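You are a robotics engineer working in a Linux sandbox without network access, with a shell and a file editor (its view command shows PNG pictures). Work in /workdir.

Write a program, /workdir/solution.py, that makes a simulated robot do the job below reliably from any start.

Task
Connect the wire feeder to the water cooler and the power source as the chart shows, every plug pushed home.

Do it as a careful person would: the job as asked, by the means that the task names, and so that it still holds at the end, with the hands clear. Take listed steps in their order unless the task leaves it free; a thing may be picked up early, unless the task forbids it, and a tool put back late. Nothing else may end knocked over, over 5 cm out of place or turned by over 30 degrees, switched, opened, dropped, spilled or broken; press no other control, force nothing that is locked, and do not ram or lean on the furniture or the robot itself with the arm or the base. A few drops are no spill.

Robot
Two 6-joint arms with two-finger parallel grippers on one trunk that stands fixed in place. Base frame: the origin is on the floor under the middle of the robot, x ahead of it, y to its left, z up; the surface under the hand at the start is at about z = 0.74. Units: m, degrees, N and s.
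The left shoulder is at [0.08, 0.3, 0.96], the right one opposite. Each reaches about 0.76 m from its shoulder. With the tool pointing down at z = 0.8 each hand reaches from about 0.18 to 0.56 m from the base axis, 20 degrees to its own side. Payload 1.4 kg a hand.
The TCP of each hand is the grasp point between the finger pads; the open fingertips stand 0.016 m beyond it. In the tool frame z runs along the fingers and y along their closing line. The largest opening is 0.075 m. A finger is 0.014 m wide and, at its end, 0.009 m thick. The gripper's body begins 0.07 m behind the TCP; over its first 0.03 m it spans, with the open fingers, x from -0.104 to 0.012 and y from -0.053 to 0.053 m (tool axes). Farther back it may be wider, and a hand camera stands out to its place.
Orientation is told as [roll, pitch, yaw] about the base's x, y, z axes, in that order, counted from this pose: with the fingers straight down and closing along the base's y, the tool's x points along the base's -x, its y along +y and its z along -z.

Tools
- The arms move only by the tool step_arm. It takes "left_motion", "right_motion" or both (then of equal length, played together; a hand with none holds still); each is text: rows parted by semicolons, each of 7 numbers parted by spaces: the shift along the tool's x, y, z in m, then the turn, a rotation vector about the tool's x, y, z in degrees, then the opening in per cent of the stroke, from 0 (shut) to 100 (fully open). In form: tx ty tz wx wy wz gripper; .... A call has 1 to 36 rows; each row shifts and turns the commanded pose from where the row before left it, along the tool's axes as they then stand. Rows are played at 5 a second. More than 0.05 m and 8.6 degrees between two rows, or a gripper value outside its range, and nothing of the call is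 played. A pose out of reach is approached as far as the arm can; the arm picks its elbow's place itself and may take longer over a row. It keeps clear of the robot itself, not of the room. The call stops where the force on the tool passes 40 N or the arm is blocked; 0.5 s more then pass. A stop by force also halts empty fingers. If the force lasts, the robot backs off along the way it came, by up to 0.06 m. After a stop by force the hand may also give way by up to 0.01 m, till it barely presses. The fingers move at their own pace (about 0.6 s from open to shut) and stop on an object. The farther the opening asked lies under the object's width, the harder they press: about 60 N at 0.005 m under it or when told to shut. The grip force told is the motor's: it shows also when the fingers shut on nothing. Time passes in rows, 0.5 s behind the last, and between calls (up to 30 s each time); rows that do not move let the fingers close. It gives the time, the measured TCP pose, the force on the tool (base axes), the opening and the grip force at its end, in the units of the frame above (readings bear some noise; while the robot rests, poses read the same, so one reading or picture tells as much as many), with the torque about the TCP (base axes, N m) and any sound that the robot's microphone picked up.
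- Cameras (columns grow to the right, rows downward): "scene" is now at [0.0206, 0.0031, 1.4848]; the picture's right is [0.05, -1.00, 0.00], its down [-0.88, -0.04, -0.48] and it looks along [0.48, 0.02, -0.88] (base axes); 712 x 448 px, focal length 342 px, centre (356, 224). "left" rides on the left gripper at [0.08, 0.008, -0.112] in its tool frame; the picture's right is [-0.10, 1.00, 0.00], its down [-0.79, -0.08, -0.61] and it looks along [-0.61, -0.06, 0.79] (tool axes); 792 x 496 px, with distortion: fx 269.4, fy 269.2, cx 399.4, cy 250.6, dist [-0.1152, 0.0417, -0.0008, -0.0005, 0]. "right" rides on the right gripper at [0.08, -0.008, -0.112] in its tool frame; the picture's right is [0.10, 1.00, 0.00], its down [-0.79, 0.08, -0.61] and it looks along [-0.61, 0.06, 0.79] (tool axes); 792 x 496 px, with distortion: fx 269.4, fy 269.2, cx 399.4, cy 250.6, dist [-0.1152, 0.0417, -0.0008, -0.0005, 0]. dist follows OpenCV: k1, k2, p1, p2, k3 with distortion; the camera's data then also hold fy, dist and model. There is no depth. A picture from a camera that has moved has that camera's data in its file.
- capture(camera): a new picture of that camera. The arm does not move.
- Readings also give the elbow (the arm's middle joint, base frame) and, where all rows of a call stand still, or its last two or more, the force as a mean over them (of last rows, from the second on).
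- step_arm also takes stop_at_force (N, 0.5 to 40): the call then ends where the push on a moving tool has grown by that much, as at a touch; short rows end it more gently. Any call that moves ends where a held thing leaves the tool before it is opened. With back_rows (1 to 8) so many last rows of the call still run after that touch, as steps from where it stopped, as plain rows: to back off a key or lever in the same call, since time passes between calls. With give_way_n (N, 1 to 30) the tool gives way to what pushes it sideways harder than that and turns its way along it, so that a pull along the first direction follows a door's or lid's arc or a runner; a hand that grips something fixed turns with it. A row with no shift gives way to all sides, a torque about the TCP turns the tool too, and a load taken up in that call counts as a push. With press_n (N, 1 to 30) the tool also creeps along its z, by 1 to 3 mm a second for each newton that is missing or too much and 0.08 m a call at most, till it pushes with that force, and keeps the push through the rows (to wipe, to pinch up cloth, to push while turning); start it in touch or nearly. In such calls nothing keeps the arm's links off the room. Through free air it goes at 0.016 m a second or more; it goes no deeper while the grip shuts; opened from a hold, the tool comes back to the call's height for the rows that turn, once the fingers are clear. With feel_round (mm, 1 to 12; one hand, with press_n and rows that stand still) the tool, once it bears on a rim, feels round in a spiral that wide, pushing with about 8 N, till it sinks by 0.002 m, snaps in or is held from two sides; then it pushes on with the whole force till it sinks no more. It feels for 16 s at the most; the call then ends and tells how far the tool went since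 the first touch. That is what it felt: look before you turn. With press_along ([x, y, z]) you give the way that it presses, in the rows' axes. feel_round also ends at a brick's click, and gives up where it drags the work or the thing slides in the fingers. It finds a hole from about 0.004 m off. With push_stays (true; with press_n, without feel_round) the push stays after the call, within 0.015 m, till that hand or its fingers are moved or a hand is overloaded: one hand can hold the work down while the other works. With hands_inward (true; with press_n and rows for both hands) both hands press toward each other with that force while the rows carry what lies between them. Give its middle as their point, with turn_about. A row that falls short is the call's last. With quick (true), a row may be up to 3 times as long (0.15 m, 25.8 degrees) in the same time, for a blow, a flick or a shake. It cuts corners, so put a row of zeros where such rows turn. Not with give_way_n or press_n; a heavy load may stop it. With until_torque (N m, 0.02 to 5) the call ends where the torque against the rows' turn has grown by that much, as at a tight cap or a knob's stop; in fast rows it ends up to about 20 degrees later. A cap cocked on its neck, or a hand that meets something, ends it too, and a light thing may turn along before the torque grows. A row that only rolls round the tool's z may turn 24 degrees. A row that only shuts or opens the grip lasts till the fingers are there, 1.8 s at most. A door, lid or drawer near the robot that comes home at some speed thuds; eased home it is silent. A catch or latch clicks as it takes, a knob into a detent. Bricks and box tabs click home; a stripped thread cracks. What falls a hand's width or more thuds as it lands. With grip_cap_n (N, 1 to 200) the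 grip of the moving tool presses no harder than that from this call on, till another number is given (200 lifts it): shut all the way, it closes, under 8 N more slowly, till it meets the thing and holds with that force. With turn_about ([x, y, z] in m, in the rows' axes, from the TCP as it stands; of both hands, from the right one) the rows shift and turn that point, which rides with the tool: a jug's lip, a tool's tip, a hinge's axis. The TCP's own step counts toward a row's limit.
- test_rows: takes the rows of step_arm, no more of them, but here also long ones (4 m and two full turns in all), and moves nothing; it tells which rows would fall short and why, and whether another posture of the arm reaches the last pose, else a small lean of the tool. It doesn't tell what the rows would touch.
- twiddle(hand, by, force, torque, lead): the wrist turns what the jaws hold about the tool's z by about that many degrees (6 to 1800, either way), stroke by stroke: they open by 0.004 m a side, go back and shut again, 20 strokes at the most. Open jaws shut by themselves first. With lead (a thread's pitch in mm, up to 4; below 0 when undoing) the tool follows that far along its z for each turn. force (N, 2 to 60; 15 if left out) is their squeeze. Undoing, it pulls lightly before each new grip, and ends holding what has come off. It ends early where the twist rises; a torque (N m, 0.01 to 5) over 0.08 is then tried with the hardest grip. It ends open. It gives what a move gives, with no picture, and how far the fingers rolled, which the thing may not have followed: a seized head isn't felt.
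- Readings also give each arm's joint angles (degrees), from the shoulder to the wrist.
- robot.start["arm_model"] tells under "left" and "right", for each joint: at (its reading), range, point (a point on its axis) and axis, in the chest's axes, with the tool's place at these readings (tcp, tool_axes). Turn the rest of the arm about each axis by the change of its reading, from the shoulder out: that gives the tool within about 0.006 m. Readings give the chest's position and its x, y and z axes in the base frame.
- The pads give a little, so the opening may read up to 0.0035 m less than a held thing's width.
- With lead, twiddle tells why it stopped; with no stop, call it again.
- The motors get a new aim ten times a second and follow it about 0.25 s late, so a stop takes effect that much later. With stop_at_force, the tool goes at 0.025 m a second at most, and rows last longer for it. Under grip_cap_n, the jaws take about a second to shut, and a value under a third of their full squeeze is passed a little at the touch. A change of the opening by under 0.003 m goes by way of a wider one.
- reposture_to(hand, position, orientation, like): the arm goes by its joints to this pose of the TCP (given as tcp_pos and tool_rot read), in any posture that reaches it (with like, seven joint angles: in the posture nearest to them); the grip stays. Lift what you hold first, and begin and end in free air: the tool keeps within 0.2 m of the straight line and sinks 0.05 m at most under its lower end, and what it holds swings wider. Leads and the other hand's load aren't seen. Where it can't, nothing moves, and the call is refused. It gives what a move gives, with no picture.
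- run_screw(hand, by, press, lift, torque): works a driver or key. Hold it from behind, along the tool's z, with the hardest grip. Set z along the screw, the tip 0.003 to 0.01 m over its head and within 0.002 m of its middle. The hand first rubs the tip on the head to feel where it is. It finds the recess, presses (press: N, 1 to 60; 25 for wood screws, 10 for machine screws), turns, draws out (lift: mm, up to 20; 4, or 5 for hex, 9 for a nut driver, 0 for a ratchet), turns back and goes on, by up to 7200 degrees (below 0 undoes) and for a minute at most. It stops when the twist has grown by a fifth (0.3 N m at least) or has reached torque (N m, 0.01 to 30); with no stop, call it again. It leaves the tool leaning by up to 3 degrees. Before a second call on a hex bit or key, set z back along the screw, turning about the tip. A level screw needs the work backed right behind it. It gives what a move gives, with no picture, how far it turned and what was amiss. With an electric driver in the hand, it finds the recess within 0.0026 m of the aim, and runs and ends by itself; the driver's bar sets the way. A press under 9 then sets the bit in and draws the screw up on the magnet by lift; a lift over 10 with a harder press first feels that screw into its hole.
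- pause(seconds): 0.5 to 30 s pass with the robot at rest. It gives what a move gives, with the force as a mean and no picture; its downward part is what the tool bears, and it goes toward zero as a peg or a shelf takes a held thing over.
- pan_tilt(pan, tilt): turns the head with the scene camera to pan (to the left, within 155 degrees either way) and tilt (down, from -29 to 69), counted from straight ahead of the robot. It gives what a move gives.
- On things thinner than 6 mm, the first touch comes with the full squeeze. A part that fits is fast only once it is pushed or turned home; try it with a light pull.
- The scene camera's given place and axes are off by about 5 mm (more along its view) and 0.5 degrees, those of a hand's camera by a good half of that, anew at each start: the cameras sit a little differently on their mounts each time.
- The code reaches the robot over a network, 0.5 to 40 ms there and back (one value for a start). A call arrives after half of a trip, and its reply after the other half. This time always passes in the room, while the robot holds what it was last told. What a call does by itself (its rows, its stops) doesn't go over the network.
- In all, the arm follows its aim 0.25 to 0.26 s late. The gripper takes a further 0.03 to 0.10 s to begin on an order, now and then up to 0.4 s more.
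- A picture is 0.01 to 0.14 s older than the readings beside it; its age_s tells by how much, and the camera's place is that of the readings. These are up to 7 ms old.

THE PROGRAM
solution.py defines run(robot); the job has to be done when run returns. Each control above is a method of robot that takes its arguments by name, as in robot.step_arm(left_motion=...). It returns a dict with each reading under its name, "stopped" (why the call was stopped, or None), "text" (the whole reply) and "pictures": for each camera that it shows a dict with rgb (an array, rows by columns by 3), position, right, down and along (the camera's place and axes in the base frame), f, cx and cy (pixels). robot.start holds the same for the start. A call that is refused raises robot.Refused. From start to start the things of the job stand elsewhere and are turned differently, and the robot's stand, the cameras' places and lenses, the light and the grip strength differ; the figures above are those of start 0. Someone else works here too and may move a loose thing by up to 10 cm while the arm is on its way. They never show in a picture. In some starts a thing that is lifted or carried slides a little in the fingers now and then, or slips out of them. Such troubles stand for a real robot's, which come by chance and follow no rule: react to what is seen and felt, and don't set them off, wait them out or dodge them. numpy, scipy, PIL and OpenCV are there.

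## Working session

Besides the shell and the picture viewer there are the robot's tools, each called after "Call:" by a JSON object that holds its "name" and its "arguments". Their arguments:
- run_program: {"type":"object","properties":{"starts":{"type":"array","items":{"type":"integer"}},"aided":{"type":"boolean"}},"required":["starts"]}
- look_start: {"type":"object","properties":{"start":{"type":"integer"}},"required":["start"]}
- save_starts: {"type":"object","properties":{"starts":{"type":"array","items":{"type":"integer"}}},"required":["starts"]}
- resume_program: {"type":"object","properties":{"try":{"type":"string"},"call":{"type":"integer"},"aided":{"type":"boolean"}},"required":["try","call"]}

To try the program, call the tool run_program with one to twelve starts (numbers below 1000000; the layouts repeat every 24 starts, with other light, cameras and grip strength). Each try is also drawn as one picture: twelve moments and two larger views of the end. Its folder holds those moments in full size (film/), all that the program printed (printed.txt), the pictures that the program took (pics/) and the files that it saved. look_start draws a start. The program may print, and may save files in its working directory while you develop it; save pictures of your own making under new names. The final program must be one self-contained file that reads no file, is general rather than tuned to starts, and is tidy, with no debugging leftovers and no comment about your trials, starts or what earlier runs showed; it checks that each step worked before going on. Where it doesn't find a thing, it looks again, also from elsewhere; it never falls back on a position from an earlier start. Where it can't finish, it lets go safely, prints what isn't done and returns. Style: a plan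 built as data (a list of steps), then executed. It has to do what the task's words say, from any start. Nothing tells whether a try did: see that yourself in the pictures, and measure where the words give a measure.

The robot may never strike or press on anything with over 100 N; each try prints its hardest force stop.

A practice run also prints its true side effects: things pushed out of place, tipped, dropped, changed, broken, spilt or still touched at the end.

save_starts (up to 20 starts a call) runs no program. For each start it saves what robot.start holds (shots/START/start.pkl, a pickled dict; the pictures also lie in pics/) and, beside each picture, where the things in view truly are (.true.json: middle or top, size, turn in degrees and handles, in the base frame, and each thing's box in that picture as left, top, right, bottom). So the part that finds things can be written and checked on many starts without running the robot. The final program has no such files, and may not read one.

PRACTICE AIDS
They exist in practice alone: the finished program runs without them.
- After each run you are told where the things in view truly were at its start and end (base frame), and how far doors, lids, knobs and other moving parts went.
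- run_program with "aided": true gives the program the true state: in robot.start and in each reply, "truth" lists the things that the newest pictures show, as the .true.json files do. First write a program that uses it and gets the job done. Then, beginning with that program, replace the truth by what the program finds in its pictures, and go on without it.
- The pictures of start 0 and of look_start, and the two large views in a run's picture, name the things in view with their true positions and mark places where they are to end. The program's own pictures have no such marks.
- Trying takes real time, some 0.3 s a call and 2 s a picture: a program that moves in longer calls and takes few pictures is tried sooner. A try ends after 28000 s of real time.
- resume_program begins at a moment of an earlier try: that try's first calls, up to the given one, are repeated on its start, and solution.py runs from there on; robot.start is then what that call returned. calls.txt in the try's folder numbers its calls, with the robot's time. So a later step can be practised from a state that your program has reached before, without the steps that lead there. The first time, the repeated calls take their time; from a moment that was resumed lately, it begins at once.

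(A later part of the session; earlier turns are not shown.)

```bash
cd /workdir && wc -l src/*.py dev/*.py && ls
```

```text
   317 src/p1_model.py
   200 src/p2_view.py
   242 src/p3_calib.py
   282 src/p4_leads.py
   279 src/p5_motion.py
   349 src/p6_holds.py
   585 src/p7_job.py
    20 dev/a1.py
    14 dev/a2.py
    20 dev/a3.py
    10 dev/a4.py
    46 dev/ba0.py
     4 dev/build.py
    41 dev/c1.py
    26 dev/c2.py
    10 dev/c3.py
    35 dev/c4.py
    25 dev/cam.py
    18 dev/cov.py
    14 dev/d1.py
    14 dev/dbg.py
    39 dev/e1.py
     9 dev/e10.py
    21 dev/e2.py
    26 dev/e3.py
    31 dev/e4.py
    65 dev/e5.py
    25 dev/e6.py
    23 dev/e7.py
    19 dev/e8.py
     8 dev/e9.py
     8 dev/ed.py
    12 dev/edge.py
    19 dev/en.py
    15 dev/f0.py
    35 dev/f1.py
    22 dev/f2.py
    17 dev/f3.py
    42 dev/f4.py
    24 dev/fv.py
    11 dev/fw.py
    23 dev/ga.py
    20 dev/gb.py
    19 dev/grid.py
    27 dev/gs.py
    41 dev/h1.py
     9 dev/h2.py
   135 dev/harness.py
    48 dev/hk.py
    19 dev/hv.py
    22 dev/ih.py
    19 dev/ih2.py
    15 dev/jl.py
    23 dev/kin.py
    12 dev/last.py
    15 dev/lay.py
    12 dev/lg.py
    11 dev/mc.py
    13 dev/mont.py
     9 dev/mp.py
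   100 dev/off.py
    18 dev/path.py
     7 dev/pg.py
    16 dev/pl.py
    16 dev/pu.py
    21 dev/pv.py
    15 dev/r1.py
    12 dev/reach.py
    15 dev/rid.py
     8 dev/rl.py
    13 dev/rv.py
    36 dev/sm.py
  2215 dev/sol.py
    11 dev/st.py
     3 dev/stub.py
    19 dev/sw.py
    19 dev/t1.py
    13 dev/t2.py
    17 dev/t3.py
    16 dev/t4.py
    22 dev/t5.py
    16 dev/tl.py
    12 dev/tr.py
    97 dev/trk.py
    37 dev/tw.py
    10 dev/w1.py
    22 dev/w2.py
    27 dev/x1.py
    52 dev/x2.py
    17 dev/x2v.py
    21 dev/x3.py
    30 dev/x4.py
    32 dev/x5.py
    59 dev/xl.py
    10 dev/zoom.py
  6568 total
dev
old
pics
runs
shots
solution.py
src
start0
```

```bash
cd /workdir && cat src/p7_job.py
```

```text
# ------------------------------------------------------------------------------ the job

STILL = level(0, 0, 0, 0)
MOVES, SEARCHES, STROKES = 20, 2, 12
FLEX = 0.0003  # how far an arm bends, unknown to its readings, for each newton
PUSHES = ((7, 0.0006), (13, 0.0015), (20, 0.003), (26, 0.003), (31, 0.003), (35, 0.003))  # newtons, and the depth they must reach
PULLS = (4, 10, 16, 21, 26, 30, 34, 37)
INWARD = np.array([MM, 0, 0])
WIGGLE = 2 * DEG * np.array([(1, 0), (0, 1), (-1, 0), (0, -1), (0, 0)])


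class Push:
    """Feels for a socket with a held plug, and pushes it home. Places are those of its tip in the socket's frame."""

    def __init__(self, job, side, mouth, plug):
        self.job, self.body, self.side, self.mouth, self.plug = job, job.body, side, mouth, plug
        self.frame = level(*mouth.at, mouth.heading)
        self.likeliest = MM * np.array([0, 0.5 + 0.7 * SIDES[side], 0.5])
        self.wind_up = np.zeros(3)
        self.lag = STILL

    @property
    def tip(self):
        return (self.frame.inverse() @ self.job.tool(self.side) @ self.plug).at

    @property
    def clicked(self):
        return "snap" in self.body.heard

    def tool_at(self, place, tilt=(0, 0)):
        return self.mouth.moved(self.frame.axes @ place).nudged([0, 0, 0, 0, *tilt]) @ self.plug.inverse()

    def command(self, place, force=0, tilt=(0, 0)):
        """What keeps the soft wrist at a place while the tip bears on with a force."""
        q = backward(self.side, self.job.as_read(self.side, self.tool_at(place + self.wind_up, tilt)))
        tips = forward(self.side, q + 1e-5 * np.vstack([np.zeros(6), np.eye(6)])).points([self.plug.at])[:, 0]
        torque = (tips[1:] - tips[0]) / 1e-5 @ self.mouth.ahead * force
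        return forward(self.side, q + torque / JOINT_STIFFNESS) @ self.lag

    def play(self, *commands):
        self.body.play({self.side: commands}, pace=0.2)

    def run_up(self, place):
        """Draws back and comes slowly up to a place, so that the joints' friction always acts the same way."""
        back = np.r_[place[0] - 0.005, self.tip[1:]]
        self.play(self.command(back), *(self.command(place - short * INWARD) for short in (8, 8, 6.5, 5, 3.5, 2, 1, 0)))
        self.wind_up += 0.7 * (place - self.tip)

    def find_rim(self):
        """Touches the socket beside its hole. Returns how deep that is."""
        beside = self.likeliest + [0, -0.007 * SIDES[self.side], 0.002]
        self.job.settle(self.side, self.tool_at(beside - 16 * INWARD))
        self.lag = self.body.read[self.side].inverse() @ self.body.aim[self.side]
        self.run_up(beside - 8 * INWARD)
        for depth in range(-5, 10, 2):
            self.play(self.command(beside + (depth - 1) * INWARD), self.command(beside + depth * INWARD))
            if self.tip[0] < (depth - 2.3) * MM:
                break
        force = PUSHES[0][0]
        self.play(self.command(self.tip + INWARD, force / 2), self.command(self.tip + 2 * INWARD, force))
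        return self.tip[0] - FLEX * force

    def drive(self, rim):
        """Pushes ever harder, as long as the plug seems to be in the hole, till it clicks. Returns how deep it has gone."""
        entry = self.tip
        depth = entry[0] - rim
        for force, least in PUSHES:
            last = -1
            while last + 0.001 < depth < 0.035 and not self.clicked:
                place = self.tip + 2 * INWARD + 0.25 * (entry - self.tip) * [0, 1, 1]
                rising = [self.command(place - INWARD, force - 3)] if last < 0 else []
                self.play(*rising, *(self.command(place, force, tilt) for tilt in (WIGGLE if force > 30 else WIGGLE[-1:])))
                last, depth = depth, self.tip[0] - FLEX * force - rim
            if depth < least:
                break
        return depth

    def pull(self, rim):
        """Pulls ever harder till the plug is out of the hole. Returns whether it is."""
        for force in PULLS:
            if self.tip[0] + FLEX * force > rim:
                self.play(self.command(self.tip - 3 * INWARD, -force), self.command(self.tip - 4 * INWARD, -force))
        return self.tip[0] < rim + 0.004

    def run(self):
        rim = self.find_rim()
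        spots = MM * grid([0], np.arange(-8, 8.1, 0.5), np.arange(-10, 10.1, 0.5))
        chance = (1 + np.square((spots - self.likeliest) / [1, 0.004, 0.006]).sum(1)) ** -2
        for _ in range(STROKES):
            aim = spots[np.argmax(chance)] + [rim, 0, 0.0007]
            self.run_up(aim - 3 * INWARD)
            self.play(*(self.command(aim + depth * INWARD) for depth in (-2, -1, 0, 1)))
            touch = self.tip
            depth = self.drive(rim)
            if self.clicked:
                return self.play(self.command(np.r_[rim + depth, touch[1:]]))
            if depth > PUSHES[-1][1]:
                self.pull(rim)
                raise Setback("the plug did not click home")
            apart = np.square(spots - touch)[:, 1:].sum(1)
            chance *= 1 - 0.95 * np.exp(-apart / 0.002 ** 2)
            chance *= 1 - 0.5 * np.exp(-np.square(spots + [0, 0, 0.0007] - aim)[:, 1:].sum(1) / 0.001 ** 2)
            if depth > PUSHES[0][1]:
                chance *= 0.2 + np.exp(-apart / 0.003 ** 2)
        raise Setback("the plug did not find the socket")


class Job:
    def __init__(self, robot):
        self.robot = robot
        self.body = Body(robot)
        mounts = {side: self.body.read[side].inverse() @ View(side, robot.start["pictures"][side]).read for side in SIDES}
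        self.calibration = Calibration(self.body.read, mounts)
        self.drift = {side: STILL for side in SIDES}
        self.mounted = set()
        self.arms = []
        self.seated = []
        self.holds = {}
        self.tried = []
        self.misses = self.searches = self.snags = 0
        self.way_out = {}

    # --- seeing

    def view(self, camera, picture=None):
        """A picture with its pose, its looks and the robot marked in it."""
        view = View(camera, picture or self.robot.capture(camera=camera)["pictures"][camera])
        if camera in SIDES and camera not in self.mounted and self.body.opening[camera] > STROKE - 0.002:
            if self.calibration.fit_mount(view, STROKE):
                self.mounted.add(camera)
        view.pose = self.calibration.camera(view)
        for side in SIDES:
            if side == camera:
                view.mark_hand(self.calibration.mount[side], self.body.opening[side])
            else:
                centres, radii = self.balls(side)
                view.mark_balls(centres, radii + 0.008)
        view.mark_trunk()
        view.classify()
        return view

    def look(self, camera, picture=None, wide=False):
        """A picture that has also been used to correct the calibration."""
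        view = self.view(camera, picture)
        if camera == "scene" and not self.holds:
            self.calibration.find_machines(view)
        view.anchored = self.calibration.update(view, view.robot, wide)
        if camera in SIDES and not view.anchored:
            view.anchored = self.calibration.update(view, view.robot, wide=True)
        if camera in SIDES:
            self.drift[camera] = view.pose @ self.calibration.camera(view).inverse()
        return view

    def bench(self, camera):
        return Bench(self.look(camera), self.calibration, self.seated)

    def lookout(self, side, wanted):
        """The pose with room for an arm that comes nearest to the wanted (back, left, heading, lean) at the feeder."""
        places = grid(np.arange(0.1, 0.25, 0.03), np.arange(-0.48, 0.49, 0.04), wanted[2] + np.arange(-40, 41, 20) * DEG,
                      np.array([10, 28, 47]) * DEG)
        back, left, heading, lean = places.T
        spots = self.calibration.panel("feeder") @ level(-back, left, 0.11 - 0.06 * lean, heading)
        tools = Pose(spots.at, tool_axes(spots.heading, lean))
        gap = self.room(side).clearance_at(tools, STROKE)
        merit = np.minimum(gap, 0.035) - np.abs(places - wanted) @ [0.05, 0.02, 0.01, 0.01]
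        best = np.argmax(np.where(gap > 0.02, merit, -1))
        return (tools[best], merit[best]) if gap[best] > 0.02 else (None, -1)

    def benches(self):
        """The bench as the head sees it, then as a hand sees it toward the left and toward the right."""
        yield self.bench("scene")
        for way in SIDES.values():
            lookouts = {side: self.lookout(side, (0.17, -0.05 * way, 90 * DEG * way, 28 * DEG)) for side in self.arms}
            side = max(lookouts, key=lambda side: lookouts[side][1])
            if lookouts[side][0] is not None:
                self.go({side: lookouts[side][0]})
                bench = self.bench(side)
                self.park(side)
                yield bench

    # --- moving

    def joints(self, side):
        return self.calibration.true_joints(side, self.body.read[side])

    def balls(self, side):
        return self.calibration.balls(side, self.joints(side), self.body.opening[side])

    def tool(self, side):
        return self.drift[side] @ self.calibration.true_tool(side, self.body.read[side])

    def as_read(self, side, tool):
        return self.calibration.read_tool(side, self.drift[side].inverse() @ tool)

    def room(self, side, alone=False):
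        far = other(side)
        if alone:
            return Room(side, self.calibration, self.seated)
        return Room(side, self.calibration, self.seated, self.balls(far), self.hanging(far).at if list(self.holds) == [far] else -UP)

    def room_beside(self, side, far_tool):
        """An arm's room when the other arm's tool is at a pose."""
        far = other(side)
        return Room(side, self.calibration, self.seated, self.calibration.balls(far, self.calibration.joints(far, far_tool), 0.03))

    def anchor(self, colour):
        """Where the cable leaves the lead's seated plug, if there is one."""
        return next((socket_outlet(self.calibration, *end) for end in self.seated if end[0] == colour), None)

    def outlet(self, side):
        return self.holds[side].outlet(self.tool(side) @ self.holds[side].in_hand)

    def hanging(self, side):
        """Poses along the lead that hangs from this hand, down to the tip of its other plug."""
        return dangling(self.outlet(side), self.holds[side].hanging_length)

    @property
    def cable(self):
        """How much cable there is between the hands, or between one hand and the other plug."""
        return CABLE_LENGTH + sum(hold.cable - CABLE_LENGTH for hold in self.holds.values())

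    def go(self, goals, pace=1.0):
        """Takes one arm or both by a clear way to tool poses."""
        goal = np.array([self.calibration.joints(side, tool) for side, tool in goals.items()])
        if overstretched(goal).any():
            raise Setback("a place is out of reach")
        movers = [Mover(self.room(side, alone=len(goals) == 2), max(self.body.opening[side], self.body.grip[side]),
                        self.holds[side].load if side in self.holds else np.zeros((0, 3))) for side in goals]
        ties = []
        for side in set(goals) & set(self.holds):
            ties = [self.anchor(self.holds[side].colour), *(self.outlet(far) for far in self.holds if far not in goals)]
        ties = [tie.points([(STIFF_END, 0, 0)])[0] for tie in ties if tie]
        route = Router(movers, ties, tether_length(self.cable)).route(np.array([self.joints(side) for side in goals]), goal)
        self.drift.update({side: STILL for side in goals})
        self.body.move({side: forward(side, self.calibration.read_joints(side, route[:, i])) for i, side in enumerate(goals)},
                       pace=pace, rest=1)
        for side in goals:
            if np.linalg.norm(self.body.read[side].at - self.body.aim[side].at) > 0.025 + 0.015 * len(goals):
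                raise Setback(f"the {side} arm fell short")

    def glide(self, side, *tools, pace=0.5, **options):
        self.body.move({side: [self.as_read(side, tool) for tool in tools]}, pace=pace, **options)

    def settle(self, side, tool, within=0.0007):
        """Glides to a pose, and makes up for what the soft joints leave short."""
        for _ in range(3):
            self.glide(side, tool, rest=1)
            if not within < np.linalg.norm(self.tool(side).at - tool.at) < 0.008:
                break

    def park(self, side):
        missing = PARKED - self.calibration.read_joints(side, self.joints(side))
        if np.abs(missing).max() > 6 * DEG:
            self.go({side: self.calibration.tool(side, self.joints(side) + missing)})

    # --- choosing what to take

    def open_machines(self, colour):
        return [machine for machine, _ in CHART[colour] if (colour, machine) not in self.seated]

    def holds_in_view(self, bench, colour):
        lead = LEADS[colour]
        ends = bench.ends(lead)
        if len(ends) < 2:
            ends += [lost for lost in bench.lost_ends(lead) if all(np.linalg.norm(lost.plug.at - end.plug.at) > 0.2 for end in ends)]
        return [hold for end in ends[:2] for side in self.arms for hold in moving_holds(self.room(side), colour, end)]

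    def worth(self, hold):
        """A hold's merit, less something if it is like one that has been tried, if its plug is in doubt or if it is the other arm's end."""
        alike = sum(side == hold.side and np.linalg.norm(at - hold.spine.at) < 0.025 for side, at in self.tried)
        inward = max(-SIDES[hold.side] * hold.spine.ahead @ self.calibration.panel("feeder").axes[:, 1], 0)
        return hold.merit - 0.008 * alike * (1 + alike) - (alike > 2) - 0.04 * max(0.5 - hold.sighting.match, 0) - 0.008 * inward

    def choose_hold(self, colour):
        """The best hold on a lead that lies on the bench; or None. While no plug of it can be had, the hands look too."""
        best = None
        for bench in self.benches():
            holds = [hold for hold in self.holds_in_view(bench, colour) if self.worth(hold) > -0.3]
            best = max(filter(None, [best, *holds]), key=self.worth, default=None)
            if best and best.sighting.match > 0:
                break
        return best

    # --- handling leads

    def aim_again(self, hold):
        """The hold, corrected sideways by a look from close behind."""
        bench, lead = self.bench(hold.side), hold.lead
        if hold.behind > lead.length:
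            spine, match = bench.cable_near(lead, hold.spine)
        else:
            plug, match = bench.plug_near(lead, hold.sighting.plug)
            spine = plug @ hold.sighting.plug.inverse() @ hold.spine
        if match > PLUG_MATCH:
            spine = spine.moved((spine.inverse() @ hold.spine).at[0] * spine.ahead)
            if room_to_grasp(self.room(hold.side), hold.tools_at(spine), hold.radius) > -0.001:
                return replace(hold, spine=spine)
        if bench.shows("wood", hold.spine.points(grid(np.linspace(-0.015, 0.015, 7), [0], [0]))).mean() > 0:
            raise Setback("it is not where it was seen")
        return hold

    def touch_down(self, side, tool, above):
        """Lowers the tool to a pose, or till it bears on something."""
        self.way_out[side] = above
        self.glide(side, tool.toward(above, 0.85), tool.toward(above, 0.55), rest=1)
        with suppress(Snag):
            self.glide(side, tool, pace=0.1, stop_at_force=15)

    def close_on(self, hold, plug):
        """Shuts the fingers on a lead whose plug is at this pose, and notes how it then lies between them."""
        self.body.set_grip(hold.side, 0)
        width = self.body.opening[hold.side]
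        if not -0.0045 < width - 2 * hold.radius < 0.002:
            raise Setback("the fingers did not close on it alone")
        plug = self.tool(hold.side).inverse() @ plug
        plug = Pose(plug.at * [1, 0, 1], spin(1, np.arctan2(plug.ahead[0], plug.ahead[2]) - np.pi / 2))
        self.holds[hold.side] = replace(hold, plug=plug, width=width)
        self.misses = self.snags = 0

    def pick_up(self, colour):
        hold = self.choose_hold(colour)
        if not hold:
            self.searches += 1
            raise Setback(f"the {colour} lead is not in view and in reach")
        side = hold.side
        self.tried.append((side, hold.spine.at))
        self.body.grip[side] = open_for(hold.radius)
        self.go({side: hold.tools_at(hold.spine)[1]})
        hold = self.aim_again(hold)
        self.touch_down(side, *hold.tools_at(hold.spine))
        self.close_on(hold, hold.spine @ level(hold.behind, 0, 0, 0))
        self.back_away()

    def put_down(self, hold):
        """Lays a held end on the bench: right there if the lead's other plug is seated, else out to the side."""
        side, room = hold.side, self.room(hold.side)
        wanted = self.tool(side) @ hold.in_hand
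        if not self.anchor(hold.colour):
            wanted = station(self.calibration, side) @ level(-hold.behind, 0, 0, 0)
        tool, above = hold.tools_at(*place_to_lay(room, self.bench("scene"), hold, wanted))
        hanging = self.outlet(side).at[2] > TABLE + hold.cable
        for pose in [*(lowering_poses(room, hold, self.outlet(side), above) if hanging else ()), above]:
            self.go({side: pose}, pace=0.5)
        self.touch_down(side, tool.toward(above, 0.04), above)
        del self.holds[side]

    def hoist(self, hold):
        """Lifts a lead by its held end till it hangs free. What lies on it slides off."""
        room, outlet = self.room(hold.side), self.outlet(hold.side)
        spot = hanging_spot(self.room(other(hold.side), alone=True), hold.lead, self.misses)
        self.misses += 1
        leaving = outlet.at[2] < TABLE + hold.cable and not hold.ready and leaving_pose(room, hold, outlet, spot)
        for tool in filter(None, (leaving, hoisting_pose(room, hold, spot))):
            self.go({hold.side: tool}, pace=0.5)

    def spread(self):
        """Brings both hands to where the lead sags between them, high over the bench."""
        self.go({side: spread_pose(self.room(side, alone=True), hold, self.cable) for side, hold in self.holds.items()})

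    def let_go(self, hold):
        """Of two held ends, lets this one hang from the other."""
        side, keeper = hold.side, self.holds[other(hold.side)]
        self.spread()
        high = hoisting_pose(self.room(keeper.side, alone=True), keeper, hanging_spot(self.room(side, alone=True), hold.lead, 0))
        low = releasing_pose(self.room_beside(side, high), hold, keeper.outlet(high @ keeper.in_hand), self.cable, self.joints(side))
        self.go({keeper.side: high, side: low})
        del self.holds[side]
        self.body.set_grip(side, STROKE)
        self.glide(side, low.moved(0.07 * (low @ hold.in_hand).axes[:, 2]))

    def watch_hanging(self, side, lead, expected):
        """Finds a hanging plug, and waits till it has stopped swinging."""
        last, seen = np.zeros(2), expected
        for _ in range(8):
            sight = Sight(self.view(side))
            seen, _, match = fit_hanging([sight], lead, Pose(seen.at, expected.axes), 0.07)
            if match < 2 * PLUG_MATCH:
                seen, _, match = max((seen, _, match), fit_hanging([sight], lead, expected, 0.18), key=lambda fit: fit[2])
            if match < PLUG_MATCH:
                raise Setback("the plug does not hang where it should")
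            pixel = sight.view.project(seen.at - lead.length / 2 * seen.ahead)[0]
            if np.linalg.norm(pixel - last) < 2.5:
                break
            last = pixel
            self.body.wait(1.5)
        return seen

    def find_hanging(self, far):
        """Brings the free hand up to the plug that hangs from this hold. One that a kink keeps aside is brought over first."""
        side, lead = other(far.side), far.lead
        self.body.grip[side] = STROKE
        expected = facing(self.room(side), lead, self.hanging(far.side)[-1])
        self.go({side: taking_poses(lead, expected)[0]})
        seen = self.watch_hanging(side, lead, expected)
        if np.linalg.norm(seen.at - expected.at) > 0.05:
            outlet = self.outlet(far.side)
            self.go({far.side: shifted_pose(self.room(far.side), far, outlet, expected.at - seen.at)}, pace=0.3)
            seen = self.watch_hanging(side, lead, expected.moved(seen.at - expected.at + self.outlet(far.side).at - outlet.at))
        return facing(self.room(side), lead, seen)

    def take_hanging(self, far):
        """Takes the plug that hangs from the other hand's hold, ready for its socket, after a look at it from three sides."""
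        side, lead, sights = other(far.side), far.lead, []
        plug = self.find_hanging(far)
        self.way_out[side], *lookouts, _ = taking_poses(lead, plug)
        for tool in lookouts:
            self.glide(side, tool, pace=0.7, rest=1)
            sights.append(Sight(self.look(side)))
        plug, cable, match = fit_hanging(sights, lead, plug, 0.025)
        if match < PLUG_MATCH:
            raise Setback("the plug does not hang still")
        self.settle(side, taking_poses(lead, clear_of_cable(lead, plug, cable))[-1])
        self.close_on(ready_hold(side, far.colour), plug)
        far.cable -= np.clip((plug.at - self.hanging(far.side).at[-1])[2] - 0.02, 0, 0.1)

    def mouth(self, hold):
        """The socket for a held plug, rolled to suit the hand."""
        return plugging_pose(self.room(hold.side, alone=True), hold.lead, self.calibration.socket(hold.machine, hold.colour), hold.plug)[0]

    def plug_in(self, hold):
        """Takes a held plug to its socket, with the other end following if that is held too, and pushes it home."""
        side, partner, mouth = hold.side, self.holds.get(other(hold.side)), self.mouth(hold)
        panel = self.calibration.panel(hold.machine)
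        toward_middle = np.copysign(1, (panel.at - mouth.at) @ panel.axes[:, 1] + 0.01 * SIDES[side]) * panel.axes[:, 1]
        goals = {side: mouth.moved(0.004 * UP - 0.028 * mouth.ahead + 0.038 * toward_middle) @ hold.plug.inverse()}
        if partner:
            goals[partner.side] = following_pose(self.room_beside(partner.side, goals[side]), partner,
                                                 socket_outlet(self.calibration, hold.colour, hold.machine))
            self.spread()
        self.go(goals)
        hold.ready = False
        rise = rise_of(self.look(side), hold.lead, self.tool(side) @ hold.plug)
        if abs(self.body.opening[side] - hold.width) > 0.002 or abs(rise) > 0.009:
            raise Setback("the plug has slid in the fingers")
        hold.plug = raised(hold.lead, hold.plug, rise)
        self.way_out[side] = self.mouth(hold).moved(-0.028 * mouth.ahead) @ hold.plug.inverse()
        self.glide(side, self.way_out[side], rest=1)
        self.look(side)
        mouth = self.mouth(hold)
        Push(self, side, mouth, hold.plug).run()
        self.seated.append((hold.colour, hold.machine))
        del self.holds[side]
        self.way_out[side] = self.tool(side).moved(0.035 * mouth.axes[:, 2] - 0.02 * mouth.ahead)

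    def unplug(self, colour):
        """Draws a lead's only seated plug out again, so that the other one can be taken afresh."""
        side = next(side for side in SIDES if (colour, machine_for(colour, side)) in self.seated)
        hold, partner = replace(ready_hold(side, colour), plug=nominal_plug(LEADS[colour])), self.holds.get(other(side))

        def poses():
            mouth = self.mouth(hold)
            plug = mouth.moved(hold.lead.pin * mouth.ahead)
            return mouth, plug, plug.moved(0.04 * mouth.axes[:, 2] - 0.02 * mouth.ahead) @ hold.plug.inverse()

        with self.overlooking(colour):
            above = poses()[2]
        if partner:
            self.go({partner.side: following_pose(self.room_beside(partner.side, above), partner, self.anchor(colour))})
        self.body.grip[side] = open_for(hold.radius)
        self.go({side: above})
        self.look(side)
        with self.overlooking(colour):
            mouth, plug, self.way_out[side] = poses()
        self.settle(side, plug @ hold.plug.inverse())
        self.close_on(hold, plug)
        if not Push(self, side, mouth, self.holds[side].plug).pull(0):
            del self.holds[side]
            raise Setback("the plug does not come out")
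        self.seated.remove((colour, hold.machine))
        self.way_out[side] = mouth.moved(-0.03 * mouth.ahead) @ self.holds[side].plug.inverse()

    def back_away(self):
        while self.way_out:
            self.glide(*self.way_out.popitem())

    def check_holds(self):
        """Notes what has slid in the fingers or out of them."""
        for side, hold in list(self.holds.items()):
            width = self.body.opening[side]
            if width < 0.004 or self.snags > 2:
                print(f"The {hold.colour} lead {'is caught' if self.snags > 2 else 'has slipped'}, and the {side} hand gives it up.")
                del self.holds[side]
            elif abs(width - hold.width) > 0.002:
                hold.ready = False

    def free_hands(self):
        """Opens, backs away and parks each hand that has nothing to hold, in spite of setbacks."""
        for _ in range(3):
            try:
                self.check_holds()
                free = [side for side in SIDES if side not in self.holds]
                for side in free:
                    if self.body.grip[side] == 0:
                        self.body.set_grip(side, min(STROKE, self.body.opening[side] + 0.015))
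                self.back_away()
                for side in free:
                    self.park(side)
                return
            except Setback as setback:
                print(f"Freeing the hands: {setback}")

    def attempt(self, action, *details):
        try:
            action(*details)
        except (Setback, ValueError) as setback:
            print(f"Setback: {setback}")
            self.snags += isinstance(setback, Snag)
        self.free_hands()

    def next_move(self, colour):
        """Does the next thing toward seating a lead. Both plugs are taken ready first, so that neither end falls off the bench."""
        holds = sorted(self.holds.values(), key=lambda hold: (hold.ready, hold.machine != "feeder"))
        if len(holds) == len(self.open_machines(colour)) and holds[0].ready:
            self.plug_in(holds[0])
        elif self.anchor(colour):
            self.unplug(colour)
        elif not holds:
            self.pick_up(colour)
        elif len(holds) == 2:
            self.let_go(holds[0])
            self.take_hanging(holds[1])
        elif self.misses > 3:
            self.put_down(holds[0])
        else:
            self.hoist(holds[0])
            self.take_hanging(holds[0])

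    def lay_all_down(self):
        for side in 2 * list(self.holds):
            if side in self.holds:
                self.attempt(self.let_go if len(self.holds) == 2 else self.put_down, self.holds[side])
        self.holds.clear()
        self.free_hands()

    def look_close(self, side):
        tool, _ = self.lookout(side, (0.1, 0.12 * SIDES[side], 0, 47 * DEG))
        if tool:
            self.go({side: tool})
            if self.look(side, wide=True).anchored and side not in self.arms:
                self.arms.append(side)

    # --- the steps

    def get_bearings(self):
        """Finds the machines, and the errors of the cameras and of the arms."""
        pictures = self.robot.start["pictures"]
        self.look("scene", pictures["scene"])
        self.arms = [side for side in SIDES if self.look(side, pictures[side], wide=True).anchored]
        self.free_hands()
        self.look("scene")
        for side in SIDES:
            self.attempt(self.look_close, side)

    def lay_out(self, colour):
        """Lays one end of a lead out to the side, where it stays in reach when the other leads hang over the bench."""
        self.tried = []
        for _ in range(0 if self.anchor(colour) else 3):
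            if not self.holds:
                self.attempt(self.pick_up, colour)
        self.lay_all_down()

    def connect(self, colour):
        """Brings this lead's plugs into their sockets, unless they sit there."""
        self.tried, self.searches = [], 0
        for _ in range(MOVES):
            if self.searches < SEARCHES and self.open_machines(colour):
                self.attempt(self.next_move, colour)
        self.lay_all_down()

    def report(self):
        for colour, ends in CHART.items():
            for machine in self.open_machines(colour):
                print(f"Not done: the {colour} lead is not in {dict(ends)[machine]} of the {machine}.")


def make_plan():
    """The leads go in from right to left, and lower sockets before the ones over them. A second round makes good what is missing."""
    right, left = [("connect", colour) for colour in ("black", "green", "grey")], [("connect", "blue"), ("connect", "red")]
    return [("get_bearings",), *right, ("lay_out", "red"), *left, *right, *left, ("report",)]


def run(robot):
    job = Job(robot)
    for action, *details in make_plan():
        getattr(job, action)(*details)
```

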